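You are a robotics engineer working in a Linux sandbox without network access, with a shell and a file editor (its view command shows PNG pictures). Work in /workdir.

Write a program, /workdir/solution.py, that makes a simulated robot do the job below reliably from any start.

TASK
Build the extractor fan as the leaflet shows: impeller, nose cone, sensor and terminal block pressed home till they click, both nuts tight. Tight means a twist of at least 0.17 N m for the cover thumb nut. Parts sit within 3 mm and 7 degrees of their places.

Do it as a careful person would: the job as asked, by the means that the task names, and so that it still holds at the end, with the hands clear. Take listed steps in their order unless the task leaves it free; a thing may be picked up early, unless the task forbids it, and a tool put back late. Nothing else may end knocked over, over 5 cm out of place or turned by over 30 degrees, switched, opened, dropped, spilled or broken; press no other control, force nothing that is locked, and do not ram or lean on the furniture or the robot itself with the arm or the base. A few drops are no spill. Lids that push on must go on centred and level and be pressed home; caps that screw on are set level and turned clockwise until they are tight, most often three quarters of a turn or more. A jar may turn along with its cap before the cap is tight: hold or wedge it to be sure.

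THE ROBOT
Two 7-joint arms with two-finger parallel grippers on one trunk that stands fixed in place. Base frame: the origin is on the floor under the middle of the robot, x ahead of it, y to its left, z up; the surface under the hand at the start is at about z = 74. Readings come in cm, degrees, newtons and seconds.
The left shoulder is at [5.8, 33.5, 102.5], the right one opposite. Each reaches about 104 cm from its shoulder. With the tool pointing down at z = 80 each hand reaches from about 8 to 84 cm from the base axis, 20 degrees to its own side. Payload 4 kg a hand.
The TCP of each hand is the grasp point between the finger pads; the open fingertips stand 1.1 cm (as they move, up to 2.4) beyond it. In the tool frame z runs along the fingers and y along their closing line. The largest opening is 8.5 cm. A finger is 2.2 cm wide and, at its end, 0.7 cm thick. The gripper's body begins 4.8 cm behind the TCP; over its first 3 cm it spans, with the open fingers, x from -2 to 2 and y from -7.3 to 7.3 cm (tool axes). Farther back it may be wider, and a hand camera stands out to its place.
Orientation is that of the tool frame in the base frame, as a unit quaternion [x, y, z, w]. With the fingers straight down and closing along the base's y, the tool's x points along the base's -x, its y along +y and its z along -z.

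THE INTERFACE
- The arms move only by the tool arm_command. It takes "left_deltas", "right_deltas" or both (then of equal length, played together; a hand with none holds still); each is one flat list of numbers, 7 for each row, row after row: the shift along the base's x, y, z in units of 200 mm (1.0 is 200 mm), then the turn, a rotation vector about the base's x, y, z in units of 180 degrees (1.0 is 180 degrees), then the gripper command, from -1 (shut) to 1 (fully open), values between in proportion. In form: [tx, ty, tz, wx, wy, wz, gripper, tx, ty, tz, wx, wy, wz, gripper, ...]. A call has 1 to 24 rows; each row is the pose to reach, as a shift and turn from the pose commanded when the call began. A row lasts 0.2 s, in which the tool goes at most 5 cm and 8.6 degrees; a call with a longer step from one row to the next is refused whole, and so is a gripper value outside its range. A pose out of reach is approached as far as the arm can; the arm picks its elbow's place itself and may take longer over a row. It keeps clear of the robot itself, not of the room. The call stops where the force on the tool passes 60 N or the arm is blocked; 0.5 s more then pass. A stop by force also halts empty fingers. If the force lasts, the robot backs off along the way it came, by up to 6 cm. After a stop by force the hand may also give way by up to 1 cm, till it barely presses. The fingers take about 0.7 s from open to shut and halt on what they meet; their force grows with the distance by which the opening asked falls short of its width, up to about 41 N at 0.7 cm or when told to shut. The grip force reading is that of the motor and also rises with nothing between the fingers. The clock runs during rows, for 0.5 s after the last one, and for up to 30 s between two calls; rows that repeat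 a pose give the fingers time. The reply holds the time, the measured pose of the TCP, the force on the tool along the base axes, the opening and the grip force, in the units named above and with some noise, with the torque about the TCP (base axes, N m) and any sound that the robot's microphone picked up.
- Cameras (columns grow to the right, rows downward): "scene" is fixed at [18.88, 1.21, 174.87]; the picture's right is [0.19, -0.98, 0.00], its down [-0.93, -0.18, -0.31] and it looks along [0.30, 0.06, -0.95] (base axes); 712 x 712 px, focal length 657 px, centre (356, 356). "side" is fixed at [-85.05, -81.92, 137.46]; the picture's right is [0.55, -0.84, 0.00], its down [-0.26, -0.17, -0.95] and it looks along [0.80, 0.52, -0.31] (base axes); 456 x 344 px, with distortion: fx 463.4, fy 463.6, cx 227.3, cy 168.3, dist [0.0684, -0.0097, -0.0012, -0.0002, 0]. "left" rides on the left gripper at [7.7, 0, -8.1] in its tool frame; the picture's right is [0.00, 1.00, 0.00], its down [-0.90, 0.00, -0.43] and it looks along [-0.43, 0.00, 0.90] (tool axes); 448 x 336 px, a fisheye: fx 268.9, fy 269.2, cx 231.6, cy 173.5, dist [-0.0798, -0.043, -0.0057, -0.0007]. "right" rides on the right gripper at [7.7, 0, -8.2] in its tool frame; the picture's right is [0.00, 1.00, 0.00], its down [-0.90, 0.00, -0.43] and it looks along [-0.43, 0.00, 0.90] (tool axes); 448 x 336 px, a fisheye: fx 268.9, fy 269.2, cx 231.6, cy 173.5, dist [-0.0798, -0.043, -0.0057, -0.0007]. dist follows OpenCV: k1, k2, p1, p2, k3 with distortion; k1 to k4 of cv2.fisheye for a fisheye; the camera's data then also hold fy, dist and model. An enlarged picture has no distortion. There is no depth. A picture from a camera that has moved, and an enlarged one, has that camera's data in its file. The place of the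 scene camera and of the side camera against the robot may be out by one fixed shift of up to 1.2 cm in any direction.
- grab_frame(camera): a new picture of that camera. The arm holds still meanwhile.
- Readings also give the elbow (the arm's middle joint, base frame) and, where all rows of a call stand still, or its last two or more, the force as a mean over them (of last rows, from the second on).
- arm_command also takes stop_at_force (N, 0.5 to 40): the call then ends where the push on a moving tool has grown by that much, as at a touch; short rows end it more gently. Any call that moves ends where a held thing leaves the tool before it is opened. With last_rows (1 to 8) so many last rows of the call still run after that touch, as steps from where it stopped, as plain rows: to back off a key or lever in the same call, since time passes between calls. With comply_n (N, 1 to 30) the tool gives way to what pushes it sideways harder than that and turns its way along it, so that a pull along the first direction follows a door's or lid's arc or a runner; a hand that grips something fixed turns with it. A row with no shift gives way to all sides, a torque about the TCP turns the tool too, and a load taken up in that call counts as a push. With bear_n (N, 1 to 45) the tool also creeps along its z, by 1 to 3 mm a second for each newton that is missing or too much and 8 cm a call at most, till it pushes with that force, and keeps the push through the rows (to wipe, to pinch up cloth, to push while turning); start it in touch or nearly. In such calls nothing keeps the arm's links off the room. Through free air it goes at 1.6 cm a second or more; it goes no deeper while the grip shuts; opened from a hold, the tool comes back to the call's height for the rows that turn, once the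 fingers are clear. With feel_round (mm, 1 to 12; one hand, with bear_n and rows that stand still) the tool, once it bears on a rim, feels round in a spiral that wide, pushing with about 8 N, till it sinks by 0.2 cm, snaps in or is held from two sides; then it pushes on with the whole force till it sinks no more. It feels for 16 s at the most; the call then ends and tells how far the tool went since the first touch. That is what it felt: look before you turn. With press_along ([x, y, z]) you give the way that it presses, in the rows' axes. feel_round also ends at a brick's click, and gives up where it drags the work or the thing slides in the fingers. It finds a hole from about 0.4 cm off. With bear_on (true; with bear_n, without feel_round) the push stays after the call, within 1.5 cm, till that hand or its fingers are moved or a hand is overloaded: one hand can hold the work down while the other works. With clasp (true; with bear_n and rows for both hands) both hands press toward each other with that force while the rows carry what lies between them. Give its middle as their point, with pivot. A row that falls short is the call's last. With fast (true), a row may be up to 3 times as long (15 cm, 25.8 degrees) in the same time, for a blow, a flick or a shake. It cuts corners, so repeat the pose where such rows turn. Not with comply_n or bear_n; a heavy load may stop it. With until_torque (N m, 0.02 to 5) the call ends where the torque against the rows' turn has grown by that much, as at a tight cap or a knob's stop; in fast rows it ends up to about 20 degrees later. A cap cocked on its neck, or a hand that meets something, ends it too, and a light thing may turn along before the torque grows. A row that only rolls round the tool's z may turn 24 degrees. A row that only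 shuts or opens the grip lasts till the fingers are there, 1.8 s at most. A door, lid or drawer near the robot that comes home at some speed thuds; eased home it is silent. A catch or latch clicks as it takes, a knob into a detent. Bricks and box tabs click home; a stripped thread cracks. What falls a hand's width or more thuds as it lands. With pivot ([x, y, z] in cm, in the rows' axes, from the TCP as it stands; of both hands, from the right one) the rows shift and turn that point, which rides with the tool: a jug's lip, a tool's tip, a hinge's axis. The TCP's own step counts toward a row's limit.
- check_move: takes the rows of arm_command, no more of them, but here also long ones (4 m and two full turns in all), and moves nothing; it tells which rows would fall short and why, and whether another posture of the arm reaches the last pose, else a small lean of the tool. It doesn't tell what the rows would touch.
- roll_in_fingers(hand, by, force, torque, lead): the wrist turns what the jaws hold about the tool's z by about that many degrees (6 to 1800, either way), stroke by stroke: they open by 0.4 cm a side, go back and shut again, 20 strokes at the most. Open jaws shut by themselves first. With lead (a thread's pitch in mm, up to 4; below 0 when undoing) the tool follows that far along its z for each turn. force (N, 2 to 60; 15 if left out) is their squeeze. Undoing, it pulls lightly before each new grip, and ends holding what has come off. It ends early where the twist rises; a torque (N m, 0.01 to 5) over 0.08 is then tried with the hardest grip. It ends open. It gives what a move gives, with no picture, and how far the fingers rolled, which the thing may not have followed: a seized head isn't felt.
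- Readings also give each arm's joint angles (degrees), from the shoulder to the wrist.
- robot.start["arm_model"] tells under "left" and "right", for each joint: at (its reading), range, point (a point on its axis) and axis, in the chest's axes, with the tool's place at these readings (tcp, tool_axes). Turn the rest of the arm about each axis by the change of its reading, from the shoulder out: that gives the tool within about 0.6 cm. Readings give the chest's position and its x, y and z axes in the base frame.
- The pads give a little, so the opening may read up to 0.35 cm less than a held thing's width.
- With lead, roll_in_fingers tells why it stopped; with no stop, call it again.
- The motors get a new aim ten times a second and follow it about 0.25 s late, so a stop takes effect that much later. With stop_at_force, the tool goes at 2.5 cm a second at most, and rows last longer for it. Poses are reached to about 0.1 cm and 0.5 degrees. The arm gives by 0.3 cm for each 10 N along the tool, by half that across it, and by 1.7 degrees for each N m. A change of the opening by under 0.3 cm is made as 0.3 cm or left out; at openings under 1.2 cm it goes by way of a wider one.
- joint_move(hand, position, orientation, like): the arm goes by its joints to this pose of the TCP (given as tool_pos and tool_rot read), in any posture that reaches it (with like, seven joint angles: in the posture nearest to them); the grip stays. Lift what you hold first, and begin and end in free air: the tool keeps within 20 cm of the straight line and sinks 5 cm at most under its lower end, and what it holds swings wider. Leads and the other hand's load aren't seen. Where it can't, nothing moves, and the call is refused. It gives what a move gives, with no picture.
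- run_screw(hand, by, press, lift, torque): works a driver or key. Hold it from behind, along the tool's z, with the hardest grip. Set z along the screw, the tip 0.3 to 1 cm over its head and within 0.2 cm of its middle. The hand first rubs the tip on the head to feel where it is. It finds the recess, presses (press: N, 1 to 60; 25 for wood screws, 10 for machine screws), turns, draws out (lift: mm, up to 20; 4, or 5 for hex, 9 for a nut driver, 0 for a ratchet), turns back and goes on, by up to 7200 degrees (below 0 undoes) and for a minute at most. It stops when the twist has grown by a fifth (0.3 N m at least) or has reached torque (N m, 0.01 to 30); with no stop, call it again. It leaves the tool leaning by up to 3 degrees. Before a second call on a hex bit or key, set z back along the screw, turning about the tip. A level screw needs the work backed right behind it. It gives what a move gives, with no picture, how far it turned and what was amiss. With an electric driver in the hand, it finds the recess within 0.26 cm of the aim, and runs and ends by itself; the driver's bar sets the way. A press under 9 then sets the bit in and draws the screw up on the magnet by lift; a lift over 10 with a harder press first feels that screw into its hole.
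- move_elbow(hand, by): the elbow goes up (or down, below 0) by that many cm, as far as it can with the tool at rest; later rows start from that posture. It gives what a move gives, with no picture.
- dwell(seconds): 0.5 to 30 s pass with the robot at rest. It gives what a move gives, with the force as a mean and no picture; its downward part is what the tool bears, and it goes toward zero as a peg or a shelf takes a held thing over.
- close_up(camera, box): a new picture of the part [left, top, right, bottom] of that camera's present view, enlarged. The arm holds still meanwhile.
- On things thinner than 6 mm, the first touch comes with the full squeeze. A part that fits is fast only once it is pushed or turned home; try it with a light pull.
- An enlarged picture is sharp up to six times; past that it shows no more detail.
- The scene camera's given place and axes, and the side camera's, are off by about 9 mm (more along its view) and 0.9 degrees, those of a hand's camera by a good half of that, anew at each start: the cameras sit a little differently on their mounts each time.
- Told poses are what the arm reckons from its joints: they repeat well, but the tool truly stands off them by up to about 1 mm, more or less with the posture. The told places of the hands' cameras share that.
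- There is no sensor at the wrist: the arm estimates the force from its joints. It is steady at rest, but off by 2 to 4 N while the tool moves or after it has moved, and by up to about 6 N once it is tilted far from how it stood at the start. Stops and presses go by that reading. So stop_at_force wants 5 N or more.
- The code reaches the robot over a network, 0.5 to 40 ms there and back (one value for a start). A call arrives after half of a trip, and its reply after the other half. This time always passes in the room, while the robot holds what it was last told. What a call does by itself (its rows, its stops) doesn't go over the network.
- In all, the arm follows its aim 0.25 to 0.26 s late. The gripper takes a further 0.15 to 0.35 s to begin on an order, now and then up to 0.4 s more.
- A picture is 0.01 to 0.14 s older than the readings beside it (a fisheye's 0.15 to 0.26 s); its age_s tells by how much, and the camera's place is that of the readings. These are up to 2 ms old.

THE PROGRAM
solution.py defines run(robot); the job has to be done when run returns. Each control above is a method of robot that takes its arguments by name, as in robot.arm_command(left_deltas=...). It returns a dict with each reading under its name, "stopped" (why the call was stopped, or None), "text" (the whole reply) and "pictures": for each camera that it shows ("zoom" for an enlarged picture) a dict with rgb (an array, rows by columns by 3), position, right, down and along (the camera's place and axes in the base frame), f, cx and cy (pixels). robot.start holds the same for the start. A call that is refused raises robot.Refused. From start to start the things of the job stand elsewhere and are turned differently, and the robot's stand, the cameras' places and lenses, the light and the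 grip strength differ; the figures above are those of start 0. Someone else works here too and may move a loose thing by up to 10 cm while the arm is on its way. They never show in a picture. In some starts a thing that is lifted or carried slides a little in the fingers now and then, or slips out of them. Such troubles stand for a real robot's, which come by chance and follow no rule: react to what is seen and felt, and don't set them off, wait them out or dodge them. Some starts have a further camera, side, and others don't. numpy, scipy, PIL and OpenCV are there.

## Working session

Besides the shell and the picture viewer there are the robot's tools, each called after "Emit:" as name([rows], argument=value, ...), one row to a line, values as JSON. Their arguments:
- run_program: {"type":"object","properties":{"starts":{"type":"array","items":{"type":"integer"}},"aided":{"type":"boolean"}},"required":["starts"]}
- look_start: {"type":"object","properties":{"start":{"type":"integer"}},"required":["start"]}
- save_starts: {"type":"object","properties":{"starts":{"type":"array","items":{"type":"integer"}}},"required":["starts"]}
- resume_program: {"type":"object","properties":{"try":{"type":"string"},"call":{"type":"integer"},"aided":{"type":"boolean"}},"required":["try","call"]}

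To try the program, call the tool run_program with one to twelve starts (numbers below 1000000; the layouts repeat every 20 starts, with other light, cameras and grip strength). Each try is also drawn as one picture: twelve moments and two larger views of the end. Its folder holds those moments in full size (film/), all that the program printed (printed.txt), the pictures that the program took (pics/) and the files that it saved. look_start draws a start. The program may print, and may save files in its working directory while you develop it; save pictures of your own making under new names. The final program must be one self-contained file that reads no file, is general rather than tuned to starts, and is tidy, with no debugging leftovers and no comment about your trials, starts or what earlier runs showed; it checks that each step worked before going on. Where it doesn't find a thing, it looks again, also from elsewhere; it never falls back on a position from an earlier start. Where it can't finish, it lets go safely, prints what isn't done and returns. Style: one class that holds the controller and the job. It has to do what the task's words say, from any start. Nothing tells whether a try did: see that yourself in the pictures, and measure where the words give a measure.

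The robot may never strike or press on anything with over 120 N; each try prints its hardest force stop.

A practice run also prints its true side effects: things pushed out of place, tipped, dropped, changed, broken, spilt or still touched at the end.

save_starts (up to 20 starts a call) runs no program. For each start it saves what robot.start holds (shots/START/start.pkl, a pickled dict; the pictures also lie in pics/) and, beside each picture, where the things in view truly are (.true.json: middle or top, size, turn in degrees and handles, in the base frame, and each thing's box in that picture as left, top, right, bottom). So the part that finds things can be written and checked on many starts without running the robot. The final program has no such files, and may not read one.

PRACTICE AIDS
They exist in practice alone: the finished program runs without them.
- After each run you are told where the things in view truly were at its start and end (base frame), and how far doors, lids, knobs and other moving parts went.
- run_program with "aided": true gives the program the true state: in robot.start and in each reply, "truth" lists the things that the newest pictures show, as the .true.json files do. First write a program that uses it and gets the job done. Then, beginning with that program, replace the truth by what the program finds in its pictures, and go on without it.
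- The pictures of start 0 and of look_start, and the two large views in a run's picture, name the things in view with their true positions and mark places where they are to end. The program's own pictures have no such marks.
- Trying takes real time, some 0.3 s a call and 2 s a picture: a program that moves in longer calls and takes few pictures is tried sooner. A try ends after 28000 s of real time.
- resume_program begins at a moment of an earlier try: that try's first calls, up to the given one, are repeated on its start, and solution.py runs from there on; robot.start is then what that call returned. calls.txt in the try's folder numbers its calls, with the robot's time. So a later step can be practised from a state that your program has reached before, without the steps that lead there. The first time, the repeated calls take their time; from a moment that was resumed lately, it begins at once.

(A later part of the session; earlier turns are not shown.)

```bash
cd /workdir; sed -n 480,960p dev/core.py
```

```text
    def follow(self, hand, poses, **options):
        """Plays poses as rows and keeps track of the commanded pose; returns the last reply."""
        calls = -(-len(poses) // 24)
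        start = self.aim[hand]
        for batch in np.array_split(poses, calls):
            rows = [np.r_[(pose[:3, 3] - start[:3, 3]) / 20, turn_between(start, pose) / 180,
                          self.asked[hand] / 4.25 - 1] for pose in batch]
            reply = self.call('arm_command', **{hand + '_deltas': np.ravel(rows).tolist()}, **options)
            way, start = batch[-1][:3, 3] - start[:3, 3], batch[-1]
            if reply['stopped']:
                break
        reached = self.pose(hand)
        offset, twist = reached[:3, 3] - start[:3, 3], turn_between(start, reached)
        along = way * (way @ offset) / max(way @ way, 1e-9)
        if reply['stopped']:
            on_line = norm(offset - along) < .2 and norm(twist) < 1
            self.aim[hand] = shift(*along) @ start if on_line else reached
        elif norm(self.read(hand, 'ft_force')) > 9:
            self.aim[hand] = start
        else:
            trust = 1 if norm(offset) > .35 else .25
            self.aim[hand] = frame(start[:3, 3] + trust * offset, trust * twist) @ frame(-start[:3, 3]) @ start
        return reply

    def move(self, hand, goal, step=3., **options):
        return self.follow(hand, path([self.aim[hand], goal], step), **options)

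    def grip(self, hand, opening):
        self.asked[hand] = float(np.clip(opening, 0, 8.5))
        self.follow(hand, [self.aim[hand]])
        return float(self.read(hand, 'opening'))

    def clearance(self, points, ignore=()):
        """The least distance from points to the things that are known, up to 3 cm."""
        least = 3.
        for name, pose in self.where.items():
            if name not in ignore:
                model = SHAPES[name]
                local = carry(inv(pose), points)
                local = local[norm(local - (0, 0, model.height / 2)) < model.radius + 3]
                if len(local):
                    least = min(least, distance(local, model.bulk))
        return least

    def route(self, hand, goal):
        """The lowest way to a pose that the arm can follow with its hand and load clear; None if there is none."""
        points = np.vstack([wire(gripper(w)) for w in (self.read(hand, 'opening'), self.asked[hand])])
        if self.held[hand]:
            points = np.vstack([points, hull(self.held[hand].name, self.held[hand].pose)])
        start = self.aim[hand]
        for height in np.arange(min(start[2, 3], goal[2, 3]), self.table + 40, 1.5):
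            leave, arrive = (shift(z=max(height - pose[2, 3], 0)) @ pose for pose in (start, goal))
            midway = (leave + arrive)[:3, 3] / 2
            for stations in ([leave, arrive], [leave, pointing_down(midway, self.bearing(hand, midway)), arrive]):
                swept = (carry(pose, points) for pose in [leave, arrive] + path(stations, 1.5))
                if all(p[:, 2].min() > self.table + HEADROOM and self.clearance(p) > 1.2 for p in swept):
                    poses = path([start] + stations + [goal], 2 if self.held[hand] else 3)
                    if self.rehearse(hand, self.read(hand, 'joint angles'), poses) < 1:
                        return poses
        return None

    def travel(self, hand, goal, opening=None):
        """Goes to a pose, with the other arm out of the way."""
        for other in self.busy - {hand}:
            self.park(other)
        if opening is not None:
            self.asked[hand] = float(np.clip(opening, 0, 8.5))
        poses = self.route(hand, goal)
        if not poses:
            self.unwind(hand)
            poses = self.route(hand, goal)
        self.busy = {hand}
        if not poses or self.follow(hand, poses)['stopped']:
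            raise Mishap(f'the way of the {hand} hand is barred')
        reached = self.pose(hand)
        if norm((reached - goal)[:3, 3]) > 1 or norm(turn_between(reached, goal)) > 4:
            raise Mishap(f'the {hand} hand did not get where it was sent')

    def unwind(self, hand):
        """Rises and takes the parked posture joint by joint."""
        self.move(hand, shift(z=max(self.table + 26 - self.aim[hand][2, 3], 0)) @ self.aim[hand])
        self.call('joint_move', hand=hand, position=self.home[hand][:3, 3].tolist(), like=HOME.tolist(),
                  orientation=Rotation.from_matrix(self.home[hand][:3, :3]).as_quat().tolist())
        self.aim[hand] = self.pose(hand)

    def park(self, hand):
        self.asked[hand] = 8.5
        poses = self.route(hand, self.home[hand])
        if poses:
            self.follow(hand, poses)
        if np.abs(self.read(hand, 'joint angles') - HOME).max() > 30:
            self.unwind(hand)
        self.busy.discard(hand)

    def back_off(self, hand, opening, height=3.):
        """Lets go and rises."""
        self.held[hand] = None
        self.grip(hand, opening)
        self.move(hand, shift(z=height) @ self.aim[hand], 1.5)

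    # ------------------------------------------------------------ seeing

    def picture(self, hand, point, size):
        """An enlarged picture, about `size` cm wide, of the place round a point."""
        if not self.still:
            self.call('dwell', seconds=.5)
        lens = self.lens[hand]
        local = carry(inv(self.pose(hand) @ self.mount[hand]), point)
        square = local[:2] + size / 2 * np.array([[-1, -1], [1, -1], [1, 1], [-1, 1]])
        matrix = np.array([[lens['f'], 0, lens['cx']], [0, lens['fy'], lens['cy']], [0, 0, 1]])
        u, v = cv2.fisheye.distortPoints(square[None] / local[2], matrix, np.array(lens['dist']))[0].T
        rows, columns = lens['rgb'].shape[:2]
        left, top = np.clip([max(u[0], u[3]), max(v[0], v[1])], 0, [columns - 40, rows - 40])
        right, bottom = np.clip([min(u[1], u[2]), min(v[2], v[3])], [left + 40, top + 40], [columns, rows])
        reply = self.call('close_up', camera=hand, box=[int(left), int(top), int(right), int(bottom)])
        shot = reply['pictures']['zoom']
        camera = shift(*shot['position'])
        camera[:3, :3] = Rotation.from_matrix(np.c_[shot['right'], shot['down'], shot['along']]).as_matrix()
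        tool = camera @ inv(MOUNT)
        self.bias[hand] = np.eye(4)
        told = self.pose(hand)
        self.bias[hand] = frame(tool[:3, 3] - told[:3, 3], turn_between(told, tool))
        image = cv2.GaussianBlur(10 * np.sqrt(shot['rgb'].astype(np.float32) + 4), (0, 0), .8)
        return Record(hand=hand, tool=tool, rgb=shot['rgb'], image=image, f=shot['f'],
                      centre=np.array([shot['cx'], shot['cy']]) - .5, opening=self.read(hand, 'opening'),
                      noise=float(np.median(norm(np.diff(image, axis=1)))) / np.sqrt(3))

    def camera(self, view):
        return view.tool @ self.mount[view.hand]

    def project(self, view, points):
        local = carry(inv(self.camera(view)), points)
        return local[:, :2] / np.maximum(local[:, 2:], 1e-3) * view.f + view.centre, local[:, 2]

    def sample(self, image, pixels):
        pixels = pixels.astype(np.float32)
        return cv2.remap(image, pixels[..., 0], pixels[..., 1], cv2.INTER_LINEAR,
                         borderMode=cv2.BORDER_REPLICATE)

    def screened(self, eye, points, name):
        """Which points another known thing hides from an eye."""
        return np.any([hidden(carry(inv(pose), points), carry(inv(pose), eye), SHAPES[other].bulk, .06)
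                       for other, pose in self.where.items() if other != name] + [np.zeros(len(points))], axis=0)

    def in_sight(self, view, points, name):
        """Which points lie in the picture, behind neither the hand, its load nor another known thing."""
        eye = self.camera(view)[:3, 3]
        pixels, depth = self.project(view, points)
        seen = (depth > 1) & (pixels > 5).all(1) & (pixels < np.array(view.image.shape[1::-1]) - 6).all(1)
        screens = [(view.tool, gripper(view.opening)[:7], .05)]
        load = self.held[view.hand]
        if load and load.name != name:
            screens.append((view.tool @ load.pose, SHAPES[load.name].bulk, -.1))
        for pose, solids, slack in screens:
            seen &= ~hidden(carry(inv(pose), points), carry(inv(pose), eye), solids, slack)
        return seen & ~self.screened(eye, points, name)

    def match(self, view, name, pose, window):
        """Pairs a thing's edge samples with the picture's edges up to `window` cm beside them."""
        edges = outline(SHAPES[name], carry(inv(pose), self.camera(view)[:3, 3]))
        edges = edges[self.in_sight(view, carry(pose, edges[:, :3]), name)]
        pixels, depth = self.project(view, carry(pose, edges[:, :3]))
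        along, bright = (self.project(view, carry(pose, edges[:, :3] + .01 * edges[:, i:i + 3]))[0] - pixels
                         for i in (3, 6))
        if len(edges) == 0:
            return Record(view=view, points=np.zeros((0, 3)), planes=np.zeros((0, 3)),
                          weights=np.zeros(0), offsets=np.zeros(0), sought=0, pixel=1.)
        along /= norm(along)[:, None] + 1e-9
        across = along[:, ::-1] * (-1, 1)
        pixel = np.median(depth) / view.f
        reach = max(3, int(window / pixel) + 2)
        steps = np.arange(-reach - 1, reach + 2)
        line = pixels[:, None] + steps[:, None] * across[:, None]
        profile = sum(self.sample(view.image, line + k * along[:, None]) for k in range(-2, 3)) / 5
        slope = (profile[:, 2:] - profile[:, :-2]) / 2
        strength = norm(slope) / np.sqrt(3)
        strength[slope.sum(2) * (bright * across).sum(1)[:, None] < 0] = 0
        before, here, after = strength[:, :-2], strength[:, 1:-1], strength[:, 2:]
        steps = steps[2:-2]
        peaks = (here >= before) & (here > after) & (here > max(.6, 1.5 * view.noise))
        merit = peaks * np.sqrt(here) * np.exp(-(steps / reach) ** 2)
        found = np.nonzero(merit.max(1) > 0)[0]
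        best = merit.argmax(1)[found]
        before, here, after = before[found, best], here[found, best], after[found, best]
        offsets = steps[best] + .5 * (before - after) / np.minimum(before - 2 * here + after, -1e-6)
        across = across[found]
        spots = (pixels[found] + offsets[:, None] * across - view.centre) / view.f
        planes = np.c_[across, -(across * spots).sum(1)]
        return Record(view=view, points=edges[found, :3], planes=planes / norm(planes)[:, None],
                      weights=np.minimum(here / 4, 1), offsets=offsets * pixel,
                      sought=len(edges), pixel=pixel)

    def adjust(self, matches, pose, guess, spread, window, axes, calibrate=False):
        """Least squares of the matches for a pose near `guess`, and for the camera's mount if asked."""
        hand = matches[0].view.hand
        stiffness = 1 / np.r_[spread, (1, 1, 1, 2, 2, 2) if calibrate else [1e-6] * 6] ** 2
        for _ in range(6):
            astray = inv(MOUNT) @ self.mount[hand]
            prior = np.r_[axes.T @ (pose[:3, 3] - guess[:3, 3]), axes.T @ turn_between(guess, pose),
                          calibrate * astray[:3, 3], calibrate * turn_between(np.eye(4), astray)]
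            normal, gradient = np.diag(stiffness), stiffness * prior
            for match in matches:
                camera = self.camera(match.view)
                points = carry(pose, match.points)
                local, planes = carry(inv(camera), points), match.planes @ camera[:3, :3].T
                errors = (local * match.planes).sum(1)
                slopes = np.hstack([planes @ axes, np.radians(np.cross(points - pose[:3, 3], planes) @ axes),
                                    -match.planes, np.radians(np.cross(match.planes, local))])
                scale = max(window / 4, match.pixel / 2)
                weights = match.weights / (scale ** 2 + errors ** 2) * min(1, 30 / max(len(errors), 1))
                normal += slopes.T @ (weights[:, None] * slopes)
                gradient += slopes.T @ (weights * errors)
            change = -np.linalg.solve(normal, gradient)
            position = pose[:3, 3] + axes @ change[:3]
            pose = turn(*axes @ change[3:6]) @ pose
            pose[:3, 3] = position
            if calibrate:
                self.mount[hand] = self.mount[hand] @ frame(change[6:9], change[9:])
        return pose

    def fit(self, views, name, guess, spread=RESTING, window=.3, axes=np.eye(3), calibrate=False):
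        """Refines a pose; also returns the share of the visible edges that the pictures bear out."""
        pose = guess
        for width in np.geomspace(window, .05, 5):
            matches = [self.match(view, name, pose, width) for view in views]
            pose = self.adjust(matches, pose, guess, spread, width, axes, calibrate)
        matches = [self.match(view, name, pose, .1) for view in views]
        close = sum((np.abs(m.offsets) < max(.04, m.pixel)).sum() for m in matches)
        return pose, close / max(sum(m.sought for m in matches), 20)

    def tint(self, hand, rgb, hue):
        """How well each pixel shows a hue, from 0 to 1."""
        hsv = cv2.cvtColor((rgb / self.white[hand]).astype(np.float32), cv2.COLOR_RGB2HSV)
        width = 12 if hue < 90 else 35
        return (np.clip(2 - np.abs(wrap(hsv[..., 0] - hue)) / width * 1.5, 0, 1)
                * np.clip((hsv[..., 1] - .25) / .25, 0, 1))

    def top_view(self, view, hue, corner, count, grain):
        """Edge directions and colour of a picture, laid out on a level grid from a corner."""
        camera = self.camera(view)
        lens = np.array([[view.f, 0, view.centre[0]], [0, view.f, view.centre[1]], [0, 0, 1]])
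        warp = lens @ camera[:3, :3].T @ np.c_[[grain, 0, 0], [0, grain, 0], corner - camera[:3, 3]]
        blur = max(.3, .4 * grain * view.f / (camera[2, 3] - corner[2]))

        def flatten(image):
            return cv2.warpPerspective(cv2.GaussianBlur(image, (0, 0), blur), warp, (count, count),
                                       flags=cv2.INTER_LINEAR | cv2.WARP_INVERSE_MAP)

        valid = cv2.erode(flatten(np.ones(view.image.shape[:2], np.float32)), np.ones((5, 5))) > .99
        image = flatten(view.image)
        dx, dy = (cv2.Sobel(image, cv2.CV_32F, i, 1 - i, scale=1 / 8) * valid[..., None] for i in (1, 0))
        xx, yy, xy = (cv2.GaussianBlur(p.mean(2), (0, 0), .8) for p in (dx * dx, dy * dy, dx * dy))
        power = xx + yy + 1 + 4 * (np.median((xx + yy)[valid]) if valid.any() else 0)
        colour = 0 * xx if hue is None else self.tint(view.hand, flatten(view.rgb.astype(np.float32)), hue)
        return np.dstack([(xx - yy) / power, 2 * xy / power, colour]).astype(np.float32)

    def template(self, model, pose, eye, origin, margin):
        """What top_view shows of a shape at a pose, `margin` pixels each way from an origin."""
        edges = outline(model, carry(inv(pose), eye))
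        rays = [carry(pose, points) - eye for points in (edges[:, :3], edges[:, :3] + .01 * edges[:, 3:6])]
        spots, ahead = (((eye + ray * (origin[2] - eye[2]) / ray[:, 2:]) - origin)[:, :2] for ray in rays)
        angles = 2 * np.arctan2(*(ahead - spots).T[::-1])
        cells = np.clip(np.round(spots / model.grain).astype(np.int32) + margin, 0, 2 * margin)
        result = np.zeros((2 * margin + 1, 2 * margin + 1, 3), np.float32)
        np.add.at(result, (cells[:, 1], cells[:, 0]), -np.c_[np.cos(angles), np.sin(angles), 0 * angles] / len(cells))
        if model.hue is not None:
            inside = cv2.fillConvexPoly(np.zeros(result.shape[:2], np.float32), cv2.convexHull(cells), 1)
            around = cv2.dilate(inside, np.ones((9, 9))) - cv2.dilate(inside, np.ones((3, 3)))
            result[..., 2] = inside / inside.sum() - around / max(around.sum(), 1)
        return result

    def scan(self, view, name, rest, centre, reach, count=1, fine=False):
        """The best (score, pose) pairs for a thing that lies in a rest pose within reach of a point."""
        model = SHAPES[name]
        eye, grain = self.camera(view)[:3, 3], model.grain
        core = middle(name, rest)
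        rest = shift(*-core) @ rest
        margin = int(1.4 * model.radius / grain) + 6
        tiles = int(np.ceil(reach / (45 * grain)))
        tile = 2 * int(reach / tiles / grain) + 1
        corner = np.r_[centre[:2] - (tiles * tile // 2 + margin) * grain, centre[2] + core[2]]
        features = self.top_view(view, model.hue, corner, tiles * tile + 2 * margin, grain)
        period = model.period if rest[2, 2] > .9 else 360
        yaws = np.arange(0, period or 1, np.degrees((2 if fine else 6) * grain / model.radius))
        scores = np.zeros((len(yaws), tiles * tile, tiles * tile), np.float32)
        for i in range(0, tiles * tile, tile):
            for j in range(0, tiles * tile, tile):
                patch = features[i:i + tile + 2 * margin, j:j + tile + 2 * margin]
                origin = corner + grain * np.array([j + margin + tile // 2, i + margin + tile // 2, 0])
                if patch[margin:-margin, margin:-margin].any():
                    for k, yaw in enumerate(yaws):
                        template = self.template(model, shift(*origin) @ turn(z=yaw) @ rest, eye, origin, margin)
                        scores[k, i:i + tile, j:j + tile] = cv2.matchTemplate(patch, template, cv2.TM_CCORR)
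        best, found = scores.max(0), []
        for _ in range(count):
            _, score, _, (j, i) = cv2.minMaxLoc(best)
            spot = corner + grain * np.array([j + margin, i + margin, 0])
            if fine:
                found.append((score, shift(*spot) @ turn(z=yaws[scores[:, i, j].argmax()]) @ rest))
            else:
                found += self.scan(view, name, shift(*core) @ rest, np.r_[spot[:2], centre[2]], 8 * grain, fine=True)
            cv2.circle(best, (j, i), 15, -1, -1)
        return sorted(found, key=first, reverse=True)

    def marks(self, view, name, pose):
        """The share of a part's top face that is not of its body's colour; None if out of sight."""
        model = SHAPES[name]
        half = model.solids[0].outer * np.ones(2)
        grid = np.meshgrid(np.linspace(-.3, .3, 7) * half[0], np.linspace(-.8, .8, 60) * half[1], model.height)
        points = carry(pose, np.stack(grid, -1).reshape(-1, 3))
        toward = self.camera(view)[:3, 3] - points.mean(0)
        seen = self.in_sight(view, points, name)
        if pose[:3, 2] @ toward / norm(toward) < .25 or seen.mean() < .6:
            return None
        rgb = self.sample(cv2.GaussianBlur(view.rgb, (0, 0), 1.2), self.project(view, points[seen])[0][None])[0]
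        rgb = rgb / self.white[view.hand]
        redness = (rgb[:, 0] - rgb[:, 2]) / (rgb.sum(1) + 30)
        return float(np.mean(redness < max(.55 * np.percentile(redness, 85), .08)))

    def overview(self, hand, centre):
        """A wide picture of a place on the table from high above it, or as nearly so as the arm reaches."""
        tool = pointing_down((0, 0, 0), 0, 14)
        tool[:3, 3] = np.r_[centre[:2], self.table + 43] - carry(tool, MOUNT[:3, 3])
        while self.strain(hand, tool) > .9:
            tool[:2, 3] += .1 * ((42, 25 * SIDE[hand]) - tool[:2, 3])
        self.travel(hand, tool, 8.5)
        return self.picture(hand, np.r_[centre[:2], self.table], 44)

    def look(self, hand, name, centre, bearing):
        """A picture of a part from close by, as nearly from a bearing as room and reach allow."""
        radius, options = SHAPES[name].radius, []
        for aside, askew, rise in product((0, -30, 30), (0, -35, 35, -70, 70), (0, 4, 8)):
            eye = carry(shift(*centre) @ turn(z=bearing + aside), (11, 0, max(15.5, 2.2 * radius) + rise))
            tool = pointing_down((0, 0, 0), bearing + aside + askew)
            tool[:3, 3] = eye - carry(tool, MOUNT[:3, 3])
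            further = abs(aside) / 30 + abs(askew) / 100 + rise / 8 + self.screened(eye, centre[None], name)[0] * 3
            options.append((further + self.cost(hand, tool, 8.5), tool))
        cost, tool = min(options, key=first)
        if cost >= 10:
            raise Mishap(f'the {name} is out of reach')
        self.travel(hand, tool, 8.5)
        return self.picture(hand, centre, 2 * radius + 3.5)

    # ------------------------------------------------------------ finding

    def floor(self, point):
        """The height of what a loose part lies on at a point."""
        supports = [('parts tray', (11.1, 14.1), TRAY_FLOOR), ('cover tray', (11.1, 14.1), TRAY_FLOOR),
                    ('plate', (8.5, 8.5), 7.3 if 'cover' in self.seated else .5)]
        for name, half, height in supports:
            if name in self.where and (np.abs(carry(inv(self.where[name]), point)[:2]) < half).all():
                return self.table + height
        return self.table

    def landmark(self):
        """What shows where the plate is, and its pose on the plate."""
        return ('cover', self.seated['cover']) if 'cover' in self.seated else ('plate', np.eye(4))

    def note_plate(self, plate):
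        self.where['plate'] = plate
        self.where.update({name: plate @ place for name, place in self.seated.items()})

    def find_plate(self, hand):
        """Finds the plate from high above; returns the picture."""
        name, seat = self.landmark()
        known = self.where.get('plate', shift(50, 2, self.table))
        for offset in ((0, 0), (0, 18), (0, -18), (15, 0), (-15, 0)):
            centre = np.r_[known[:2, 3] + offset, self.table]
            view = self.overview(hand, centre)
            score, pose = self.scan(view, name, seat, centre, 20, 2)[0]
            if score > .45:
                pose = self.fit([view], name, pose, RESTING if hand in self.table_for else FREE, .6)[0] @ inv(seat)
                backwards = name == 'cover' and pose[:, 0] @ known[:, 0] < 0
                self.note_plate(pose @ turn(z=180 * backwards))
                return view
        raise Mishap('the back plate was not found')

    def calibrate(self, hand):
        """Finds the true mount of a hand's camera from views of the plate all round."""
        self.mount[hand] = MOUNT
        view = self.find_plate(hand)
        plate = self.where['plate']
        matches = [self.match(view, 'plate', plate, .1)]
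        for offset, heading, lean, sway in (((0, 0, 24), 0, 0, 0), ((-3, 0, 15), 0, 25, 0),
                                            ((0, 0, 13), 80, 0, 0), ((0, 5, 16), 0, 0, -15),
                                            ((0, 0, 13), 0, 0, 0), ((0, -5, 16), 0, 0, 15),
                                            ((0, 0, 13), -80, 0, 0)):
            tools = (pointing_down(plate[:3, 3] + offset, k * heading, k * lean) @ turn(x=k * sway)
                     for k in (1, .7, .4, 0))
            tool = next((tool for tool in tools if self.strain(hand, tool) < .9), None)
            if tool is None:
                continue
            self.travel(hand, tool)
            view = self.picture(hand, plate[:3, 3] + (0, 0, 2), 22)
            seen = self.scan(view, 'plate', np.eye(4), plate[:3, 3], 2.5, fine=True)[0][1]
            seen, share = self.fit([view], 'plate', seen, FREE, .6)
            if share > .35:
                matches.append(self.match(view, 'plate', seen, .1))
                plate = self.adjust(matches, plate, plate, (2, 2, 2, .2, .2, 10), .3, np.eye(3), True)
        views = [match.view for match in matches]
        plate, share = self.fit(views, 'plate', level(plate, plate[2, 3]), (2, 2, 2, .02, .02, 10), .2,
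                                calibrate=True)
        if share < .6 or len(views) < 5:
            raise Mishap(f'the views of the {hand} camera do not agree')
        self.note_plate(plate)
        self.table = self.table_for[hand] = plate[2, 3]
        pixels, _ = self.project(views[1], carry(plate, circle(4.74, 4.13)[:, :3]))
        white = np.median(self.sample(views[1].rgb, pixels[None])[0], axis=0)
        self.white[hand] = white / white.mean()

    def find_tray(self, hand):
        """The pose of the tray on a hand's side of the plate, and a picture of it."""
        for ahead, aside in ((3, 27), (3, 40), (15, 27), (-9, 27)):
            centre = self.where['plate'][:3, 3] + (ahead, SIDE[hand] * aside, 0)
            view = self.overview(hand, centre)
            score, pose = self.scan(view, 'parts tray', np.eye(4), centre, 12, 2)[0]
            if score > .7:
                return self.fit([view], 'parts tray', pose)[0], view
        raise Mishap(f'the tray on the {hand} was not found')

    def sightings(self, view, name, centre, reach, ways):
        """(score, pose) of the places that look like a part lying in one of some ways, the best first."""
        centre = np.r_[centre[:2], self.floor(centre)]
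        fixtures, found = [other for other in self.where if other not in STEPS], []
        for score, pose in (pair for rest in ways for pair in self.scan(view, name, rest, centre, reach, 3)):
            point = middle(name, pose)
            floor = self.floor(point)
            taken = self.clearance([np.r_[point[:2], floor + .7]], fixtures) < .3
            found.append((score * (.4 if taken else 1), grounded(name, pose, floor)))
        return sorted(found, key=first, reverse=True)

    def take_stock(self, tray, pose, view):
        """Notes where a tray and its parts lie; a larger part claims its place before a smaller one."""
        self.where[tray] = pose
        angle = max((0, 90, 180, 270), key=lambda angle: (pose @ turn(z=angle))[0, 0])
        self.where['behind ' + tray] = pose @ turn(z=angle) @ shift(x=18 if angle % 180 else 15) @ turn(y=27)
        names = [name for name in STEPS if STEPS[name].tray == tray and name not in self.seated]
        for name in names:
            self.where.pop(name, None)
        for name in sorted(names, key=lambda name: -SHAPES[name].radius):
            score, seen = self.sightings(view, name, pose[:3, 3], 20, rests(name)[:1])[0]
            if score > (.55 if SHAPES[name].hue is None else .7):
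                self.where[name] = self.fit([view], name, seen, window=.4)[0]
        if 'timer board' in self.where:
            self.where.setdefault('holder', self.where['timer board'])

    def search(self, hand, name):
        """Looks for a part wherever and however it may lie, first round where it was last."""
        home, plate = self.where[STEPS[name].tray][:3, 3], self.where['plate'][:3, 3]
        tried = []
        for centre in (self.last_seen, home, plate, home + (0, 22 * SIDE[hand], 0), home - (16, 0, 0),
                       plate - (18, 0, 0), plate + (18, 0, 0), home + (16, 0, 0), 2 * plate - home):
            view = self.overview(hand, centre)
            points = [middle(name, pose) for score, pose in self.sightings(view, name, centre, 16, rests(name))
                      if score > (.35 if SHAPES[name].hue is None else .55)]
            limit = len(tried) + 3
            for point in points:
                if len(tried) < limit and all(norm((point - other)[:2]) > 1.5 for other in tried):
                    tried.append(point)
                    if self.examine(hand, name, point):
                        return
        raise Mishap(f'the {name} was not found')

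    def examine(self, hand, name, centre):
        """Looks at a place from two sides and notes how the part lies there; false if it is not there."""
        bearing, floor = self.bearing(hand, centre), self.floor(centre)
        try:
            views = [self.look(hand, name, centre, bearing + side) for side in (45, -45)]
        except Mishap:
            return False
        among_parts = norm((centre - self.where['plate'][:3, 3])[:2]) < 10
        fits = []
        for rest, lift in product(rests(name), (0, 1, 2, 3, 4) if among_parts else (0, 1)):
            seen = self.scan(views[1], name, rest, np.r_[centre[:2], floor + lift], 2.5, fine=True)[0][1]
            for guess in (seen,) if abs(rest[2, 2]) > .5 else (seen, turned(name, seen, (0, 0, 180))):
                fits.append(self.fit(views, name, guess, TUMBLED, .6))
        fits.sort(key=second, reverse=True)
        for (guess, _), way in product(fits[:3], range(0, 360, 60)):
            fits.append(self.fit(views, name, turned(name, guess, carry(turn(z=way), (20, 0, 0))), TUMBLED, .6))
        pose, share = max((pair for pair in fits if hull(name, pair[0])[:, 2].min() > self.table - .4),
```

```bash
cd /workdir; sed -n 960,1500p dev/core.py
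```

```text
        pose, share = max((pair for pair in fits if hull(name, pair[0])[:, 2].min() > self.table - .4),
                          key=second, default=(None, 0))
        if share < .55:
            return False
        resting, resting_share = self.fit(views, name, settled(name, pose, self.floor(middle(name, pose))))
        self.where[name] = resting if resting_share > share - .08 else pose
        return True

    def measure(self, view, name, known):
        """The pose of a loose part that is thought to lie at a known one."""
        centre = middle(name, known)
        seen = self.scan(view, name, shift(z=-centre[2]) @ known, centre, 1.5, fine=True)[0][1]
        guesses = (known, seen) if norm(middle(name, seen) - centre) > .2 else (known,)
        pose, share = max((self.fit([view], name, guess, window=.4) for guess in guesses), key=second)
        if share < .45 or pose[:3, 2] @ known[:3, 2] < 0:
            raise Mishap(f'the {name} is not where it was')
        return pose

    def check_plate(self, hand, point, size):
        """Measures the plate afresh round a point."""
        name, seat = self.landmark()
        view = self.picture(hand, point, size)
        pose, share = self.fit([view], name, level(self.where['plate'], self.table_for[hand]) @ seat,
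                               (.5, .5, .02, .05, .05, 2), .4)
        if share < .45:
            raise Mishap('the back plate is not where it was')
        self.note_plate(pose @ inv(seat))

    def check_load(self, hand):
        """Measures how the part sits in the fingers, where it may have slid."""
        load = self.held[hand]
        name = load.name
        view = self.picture(hand, middle(name, self.pose(hand) @ load.pose), 2 * SHAPES[name].radius + 2)
        known, axes = view.tool @ load.pose, view.tool[:3, :3]
        pose, share = self.fit([view], name, known, (.3, .05, .01, .3, .3, 2), .3, axes)
        if norm(middle(name, pose) - middle(name, known)) > .1 or share < .45:
            pose, share = self.fit([view], name, known, (.1, .05, .5, .5, 5, 2), .8, axes)
        if share < .4:
            raise Mishap(f'the {name} sits askew in the fingers')
        load.pose = inv(view.tool) @ pose

    def find_top(self, hand, name):
        """Looks at the faces that may be a part's top till it sees the marks; what is left is the hidden one."""
        known = self.where[name]
        poses = [turned(name, known, angle * known[:3, 0])
                 for angle in ((0, 180, 90, 270) if name == 'terminal block' else (0, 180))]
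        unseen = [pose for pose in poses if pose[2, 2] < -.35]
        for pose in (pose for pose in poses if pose[2, 2] >= -.35):
            centre = middle(name, pose)
            view = self.look(hand, name, centre, self.bearing(hand, centre) if pose[2, 2] > .9 else azimuth(pose[:, 2]))
            pose = self.measure(view, name, pose)
            marks = self.marks(view, name, pose)
            if marks is None:
                unseen.append(pose)
            elif marks > .12:
                unseen = [pose]
                break
        if not unseen:
            raise Mishap(f'the top of the {name} was not found')
        self.where[name] = unseen[0]

    # ------------------------------------------------------------ planning

    def effort(self, hand, tool):
        """Near 0 for an easy posture, 10 for one that is not possible."""
        strain = self.strain(hand, tool)
        return 2 * strain ** 2 if strain < .9 else 10

    def crowding(self, tool, opening, ignore):
        """Near 0 with room round the hand, 10 and more where it touches something."""
        points = carry(tool, wire(gripper(opening)))
        lowest = points[points[:, 2].argmin()]
        room = self.clearance(points, ignore) if lowest[2] > self.floor(lowest) else -1
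        return 10 - room if room < .05 else .3 / room

    def cost(self, hand, tool, opening, ignore=()):
        crowding = self.crowding(tool, opening, ignore)
        return crowding if crowding >= 10 else crowding + self.effort(hand, tool)

    def placing(self, hand, name, grip, width):
        """(cost, twin) of the best way to seat a part that lies in the hand at the pose `grip`."""
        seat = self.where['plate'] @ STEPS[name].seat
        return min(((self.cost(hand, seat @ twin @ inv(grip), width + .7, [name, 'motor', 'impeller']), twin)
                    for twin in twins(name)), key=first)

    def off_floor(self, tool, width):
        """A grasp, raised a little where its fingertips would meet the floor."""
        tips = carry(tool, [(x, y, fingertip(width)) for x in (-1.1, 1.1) for y in (-width / 2 - .7, width / 2 + .7)])
        return shift(z=np.clip(max(self.floor(tip) + .1 - tip[2] for tip in tips), 0, 1)) @ tool

    def seating_grasps(self, hand, name, pose):
        """(tool pose, width, further cost) of the grasps from which a part can go straight to its seat."""
        grasps = []
        for (heading, width, height), lean in product(STEPS[name].grips, (0, -12, 12, -24, 24)):
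            tip = pointing_down((0, 0, height + 1.1 * np.sin(np.radians(abs(lean)))), heading, lean)
            tool = tip @ shift(z=-fingertip(width))
            further = abs(lean) / 12 + self.placing(hand, name, inv(tool), width)[0]
            grasps += [(self.off_floor(pose @ twin @ tool, width), width, further) for twin in twins(name)]
        return grasps

    def turning_grasps(self, hand, name, pose):
        """Grasps from which a lean of 60 degrees stands a part up, or lays it down if it is upside down."""
        length, grasps = SHAPES[name].height, []
        waist = max(.44 * length, 1.1)
        spins = range(0, 360, 90) if SHAPES[name].period == 180 else azimuth(-pose[2]) + np.arange(0, 360, 15)
        for spin in spins:
            depth, half, _ = hull(name, turn(z=-spin)).max(0)
            if pose[2, 2] > -.3:
                tip = pointing_down((min(depth - .7, .5), 0, waist), 0, 60)
            else:
                tip = pointing_down((min(depth - 1.1, .3), 0, min(length - .7, waist + .5)), 0, 150)
            tool = pose @ turn(z=spin) @ tip @ shift(z=-fingertip(2 * half))
            if tool[2, 2] < -.45:
                grasps.append((self.off_floor(tool, 2 * half), 2 * half, 5 * abs(tool[2, 1])))
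        return grasps

    def flat_grasps(self, hand, name, pose):
        """Grasps of a lying part from straight above, across it or lengthwise."""
        centre, grasps = middle(name, pose), []
        points = hull(name, pose)
        for heading in azimuth(pose[:, 2]) + np.arange(0, 360, 90):
            width = np.ptp(carry(turn(z=-heading), points)[:, 1])
            for height, aside in product((.1, .45) if name != 'timer board' else (.1,), (0, -.45, .45)):
                tip = pointing_down(np.r_[centre[:2], points[:, 2].min() + height], heading) @ shift(x=aside)
                grasps.append((self.off_floor(tip @ shift(z=-fingertip(width)), width), width, abs(aside)))
        return grasps

    def choose(self, hand, name, grasps, pose):
        """The best grasp of a part at a pose, with the opening at which to come in; rather a new one than a tried one."""
        best = Record(cost=np.inf)
        for tool, width, cost in sorted(grasps(hand, name, pose), key=itemgetter(2)):
            cost += norm(turn_between(self.pose(hand), tool)) / 900
            cost += 2 * sum(norm((tool - tried)[:3, 3]) < .7 and norm(turn_between(tool, tried)) < 20
                            for tried in self.tried)
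            if cost + .3 < best.cost:
                shut = self.crowding(tool, width, [name])
                crowding, gap = min((.3 / gap + max(shut, self.crowding(tool, width + gap, [name])), gap)
                                    for gap in (1.4, .7, .3))
                cost += crowding + (self.effort(hand, tool) if cost + crowding < best.cost else 0)
                if cost < best.cost:
                    best = Record(tool=tool, width=width, opening=width + gap, cost=cost)
        return best

    def free_spots(self, hand, lean):
        """(cost, tool pose) of the ways to set the load down on a clear part of its tray."""
        load, options = self.held[hand], []
        for x, y in product(np.linspace(-7, 7, 5), np.linspace(-10, 10, 6)):
            spot = carry(self.where[STEPS[load.name].tray], (x, y, 1.))
            if self.clearance(spot + circle(SHAPES[load.name].radius, 0)[:, :3]) < 1.3:
                continue
            for heading in range(-150, 151, 30):
                tool = pointing_down((0, 0, 0), heading, lean)
                tool[:3, 3] = (*(spot - middle(load.name, tool @ load.pose))[:2],
                               self.table + TRAY_FLOOR - hull(load.name, tool @ load.pose)[:, 2].min())
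                cost = self.cost(hand, shift(z=.1) @ tool, load.width + 1.4)
                if cost < 10:
                    options.append((cost, tool))
        if not options:
            raise Mishap(f'no room to set the {load.name} down')
        return options

    # ------------------------------------------------------------ handling

    def pick(self, hand, name, grasps):
        """Takes a part, after a last look at it from just above."""
        size = 2 * SHAPES[name].radius + 3
        for _ in range(4):
            planned = self.where[name]
            grasp = self.choose(hand, name, grasps, planned)
            if grasp.cost >= 10:
                raise Mishap(f'no way to take the {name}')
            rise = hull(name, planned)[:, 2].max() + 1.5 - carry(grasp.tool, wire(gripper(grasp.width)))[:, 2].min()
            back = shift(z=rise / grasp.tool[2, 2])
            self.travel(hand, grasp.tool @ back, grasp.opening)
            centre = middle(name, planned)
            lying = self.where[name] = self.measure(self.picture(hand, centre, size), name, planned)
            if norm(middle(name, lying) - centre) < .4:
                break
        else:
            raise Mishap(f'the {name} does not stay put')
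        del self.where[name]
        self.tried.append(grasp.tool)
        tool = shift(*middle(name, lying) - centre) @ grasp.tool
        if SHAPES[name].period == 180 or lying[2, 2] < .9:
            tool = lying @ inv(planned) @ grasp.tool
        self.move(hand, tool @ back)
        self.move(hand, tool, .5, stop_at_force=10)
        if norm(self.pose(hand)[:3, 3] - tool[:3, 3]) > .3:
            raise Mishap(f'the fingers met something at the {name}')
        if abs(self.grip(hand, 0) - grasp.width + .1) > .35:
            raise Mishap(f'the fingers missed the {name}')
        view = self.picture(hand, middle(name, lying), size - 1)
        grip = inv(view.tool) @ lying
        grip[1, 3] -= middle(name, grip)[1]
        lying, _ = self.fit([view], name, view.tool @ grip, (.2, .2, .01, .1, .1, 3))
        self.held[hand] = Record(name=name, pose=inv(view.tool) @ lying, width=grasp.width, origin=view.tool)
        self.move(hand, shift(z=2) @ self.aim[hand], 1.)

    def put(self, hand, tool):
        """Sets the load down."""
        load = self.held[hand]
        self.travel(hand, shift(z=1.5) @ tool)
        self.move(hand, shift(z=-.3) @ tool, .2, stop_at_force=6)
        self.last_seen = middle(load.name, tool @ load.pose)
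        self.where[load.name] = settled(load.name, tool @ load.pose, self.floor(self.last_seen))
        self.back_off(hand, load.width + 1.4)

    def touch(self, hand, name):
        """Sets the shut fingers on top of a part."""
        pose = self.where[name]
        top = np.r_[middle(name, pose)[:2], hull(name, pose)[:, 2].max() + fingertip(0)]
        tool = min((pointing_down(top, heading) for heading in range(-180, 180, 15)), key=lambda tool:
                   self.cost(hand, tool, 0, [name]) + norm(turn_between(self.pose(hand), tool)) / 300)
        self.travel(hand, shift(z=1.5) @ tool, 0)
        self.move(hand, shift(z=-.6) @ tool, .2, stop_at_force=6)

    def drag(self, hand, name):
        """Draws a part that is hemmed in to where it has more room."""
        pose = self.where[name]
        way = max((carry(turn(z=angle), (2.5, 0, 0)) for angle in range(0, 360, 20)), key=lambda way: sum(
            self.clearance(hull(name, pose) + part * way, [name]) for part in (.15, .3, .6, 1)))
        self.touch(hand, name)
        bearing = shift(z=-.3) @ self.pose(hand)
        self.follow(hand, path([self.aim[hand], bearing, shift(*way) @ bearing], .3))
        self.move(hand, shift(z=3) @ self.aim[hand], 1.)
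        del self.where[name]
        self.last_seen = middle(name, pose) + way
        self.search(hand, name)

    def present(self, hand, name):
        """Shifts and turns a part till it stands and can be taken for its seat."""
        shifted = False
        for _ in range(8):
            if STEPS[name].marked:
                self.find_top(hand, name)
            pose = self.where[name]
            upright, lying = pose[2, 2] > .75, abs(pose[2, 2]) < .5
            grasps = self.seating_grasps if upright else self.turning_grasps
            cost = self.choose(hand, name, grasps, pose).cost
            shifted = (lying and cost > (10 if shifted else 3)
                       and self.choose(hand, name, self.flat_grasps, pose).cost < 10)
            if shifted:
                self.pick(hand, name, self.flat_grasps)
                grip = self.held[hand].pose
                self.put(hand, min(self.free_spots(hand, 0), key=lambda spot: spot[0] + self.choose(
                    hand, name, grasps, settled(name, spot[1] @ grip, self.table + TRAY_FLOOR)).cost)[1])
            elif cost >= 10:
                self.drag(hand, name)
            elif upright:
                return
            else:
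                self.pick(hand, name, grasps)
                self.put(hand, min(self.free_spots(hand, 60), key=first)[1])
        raise Mishap(f'the {name} does not stand up')

    def press(self, hand, name, forces):
        """Presses straight down in stages, till the part clicks, and eases off again."""
        lowest = self.pose(hand)[2, 3] - STEPS[name].depth
        for force in forces:
            if 'snap' in self.heard or self.pose(hand)[2, 3] < lowest:
                break
            way = (self.read(hand, 'ft_force') - (0, 0, force)) / STIFFNESS
            self.move(hand, shift(*np.clip(way, -1, 1)) @ self.aim[hand], .2)
        if 'snap' in self.heard:
            self.clicked.add(name)
        self.move(hand, self.pose(hand), .5)

    def insert(self, hand):
        """Lowers the load into its seat, pushes it down and lets go."""
        load = self.held[hand]
        name, job = load.name, STEPS[load.name]
        place = job.seat @ self.placing(hand, name, load.pose, load.width)[1]
        hover = 9.3 if name == 'cover' else max(job.depth + 1.3, HEADROOM + .2 - job.seat[2, 3])
        aside, size = (6, 20) if name == 'cover' else (0, 12)

        def goal(height):
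            return shift(z=height) @ self.where['plate'] @ place @ inv(load.pose)

        def gap():
            return self.pose(hand)[2, 3] - goal(0)[2, 3]

        for nudge in ((0, 0), (0, 0), (.15, 0), (-.15, 0), (0, .15), (0, -.15)):
            self.travel(hand, shift(*-aside * goal(0)[:2, 0]) @ goal(hover))
            self.check_load(hand)
            self.check_plate(hand, (self.where['plate'] @ place)[:3, 3] + (0, 0, .5), size)
            nudge = shift(*nudge)
            self.move(hand, goal(hover) @ nudge)
            self.heard.clear()
            if not self.move(hand, goal(job.depth + .3) @ nudge, .5, stop_at_force=8)['stopped']:
                self.move(hand, goal(-.3) @ nudge, .2, stop_at_force=8)
            if gap() < job.depth - .22:
                break
        else:
            raise Mishap(f'the {name} does not go into its seat')
        if job.clicks or gap() > .12 and SHAPES[name] is not NUT:
            self.press(hand, name, (14, 22, 30) if job.clicks else (10, 18))
        self.seated[name] = place
        self.note_plate(self.where['plate'])
        self.last_seen = middle(name, self.where[name])
        self.back_off(hand, load.width + .7)

    def standing_proud(self, hand, name):
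        """How high over its seat a part sits, from a picture."""
        known = self.where[name]
        view = self.picture(hand, middle(name, known), 2 * SHAPES[name].radius + 2.5)
        pose, share = max((self.fit([view], name, shift(z=height) @ known, (.02, .02, .5, 1, 1, 5), .4)
                           for height in (0, .6)), key=second)
        if share < .45:
            del self.seated[name]
            raise Mishap(f'the {name} is not in its seat')
        return pose[2, 3] - known[2, 3]

    def press_home(self, hand, name):
        """Presses on a seated part with shut fingers till it has clicked or lies down in its seat."""
        clicks = STEPS[name].clicks
        for attempt in range(3):
            if name in self.clicked:
                return
            proud = self.standing_proud(hand, name) > .22
            if attempt == 2 or not (clicks or proud):
                break
            self.touch(hand, name)
            self.press(hand, name, (14, 22, 30, 38) + (46, 53) * clicks)
            self.move(hand, shift(z=2.5) @ self.aim[hand], 1.)
            self.grip(hand, 8.5)
        if proud:
            del self.seated[name]
            raise Mishap(f'the {name} does not go home')

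    def screw_on(self, name):
        """Runs a nut down its stud till it sits on the cover, then tightens it."""
        def grip(height, heading=0.):
            return pointing_down(carry(self.where[name], (0, 0, 1.1 + fingertip(2.5) + height)), heading)

        hand = min(SIDE, key=lambda hand: self.strain(hand, grip(0)) + .15 * (hand not in self.busy))
        heading, resists, gap = 40 - 25 * SIDE[hand], False, .6
        for _ in range(12):
            self.travel(hand, grip(gap + 3, heading), 3.9)
            self.check_plate(hand, self.where[name][:3, 3], 13)
            gap = self.standing_proud(hand, name)
            down = resists and gap < .15
            self.move(hand, grip(gap + 3, heading))
            self.move(hand, grip(gap, heading), .5, stop_at_force=8)
            by, force, torque = (60, 40, TIGHT) if down else (900, 20, .08)
            reply = self.call('roll_in_fingers', hand=hand, by=by, force=force, torque=torque,
                              lead=10 * THREAD_PITCH)
            self.aim[hand] = self.pose(hand)
            self.back_off(hand, 3.9)
            self.aim[hand] = self.pose(hand)
            resists = down or 'twist' in str(reply['stopped'])
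            if down and 'twist' in str(reply['stopped']):
                return
        raise Mishap(f'the {name} does not get tight')

    # ------------------------------------------------------------ the job

    def prepare(self):
        """Calibrates each hand on the empty plate and takes stock of the tray on its side."""
        trays = {}
        for hand in sorted(self.busy):
            self.unwind(hand)
            self.busy.discard(hand)
        for hand in ('right', 'left'):
            self.calibrate(hand)
            trays[hand] = self.find_tray(hand)
        hands = sorted(trays, key=lambda hand: self.scan(
            trays[hand][1], 'impeller', shift(z=TRAY_FLOOR), trays[hand][0][:3, 3], 14)[0][0])
        for hand, tray in zip(hands, ('cover tray', 'parts tray')):
            self.worker[tray] = hand
            self.take_stock(tray, *trays[hand])

    def install(self, name):
        """One attempt at a step of the leaflet, from wherever the part now is."""
        job = STEPS[name]
        hand = self.worker[job.tray]
        if name not in self.where:
            self.search(hand, name)
            place = inv(self.where['plate']) @ self.where[name]
            if norm((place - job.seat)[:2, 3]) < .25 and (place - job.seat)[2, 3] < .8 * job.depth and place[2, 2] > .99:
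                self.seated[name] = job.seat @ min(twins(name), key=lambda twin: norm(turn_between(job.seat @ twin, place)))
        if name not in self.seated:
            self.last_seen = middle(name, self.where[name])
            self.present(hand, name)
            self.pick(hand, name, self.seating_grasps)
            self.insert(hand)
        if SHAPES[name] is NUT:
            self.screw_on(name)
        else:
            self.press_home(hand, name)

    def let_go(self):
        """Puts back what a hand holds, or opens it and lifts it clear."""
        for hand in sorted(self.busy):
            self.aim[hand] = self.pose(hand)
            if self.held[hand]:
                self.put(hand, self.held[hand].origin)
            else:
                self.back_off(hand, max(self.read(hand, 'opening') + 1, 3), 4)

    def look_again(self, name):
        """After a mishap anything may have moved."""
        tray = STEPS[name].tray
        self.find_plate(self.worker[tray])
        self.take_stock(tray, *self.find_tray(self.worker[tray]))
        if name not in self.clicked:
            self.seated.pop(name, None)
            self.where.pop(name, None)

    def persist(self, task, recovery=lambda: None, attempts=6):
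        for attempt in range(attempts):
            try:
                if attempt:
                    self.let_go()
                    recovery()
                return task()
            except Mishap as mishap:
                print(f'Trouble: {mishap}.')
        raise Mishap('giving up')

    def build(self):
        try:
            self.persist(self.prepare, attempts=3)
            for name in list(STEPS)[len(self.finished):]:
                self.last_seen = self.where[STEPS[name].tray][:3, 3]
                self.persist(lambda: self.install(name), lambda: self.look_again(name))
                self.finished.append(name)
        except Mishap:
            with suppress(Mishap):
                self.let_go()
        for hand in sorted(self.busy):
            with suppress(Mishap):
                self.park(hand)
        left_over = [name for name in STEPS if name not in self.finished]
        left_over += [f'click of the {name}' for name in self.finished if STEPS[name].clicks and name not in self.clicked]
        print('Not done: ' + ', '.join(left_over) if left_over else 'The fan is built.')


def run(robot):
    FanBuilder(robot).build()
```

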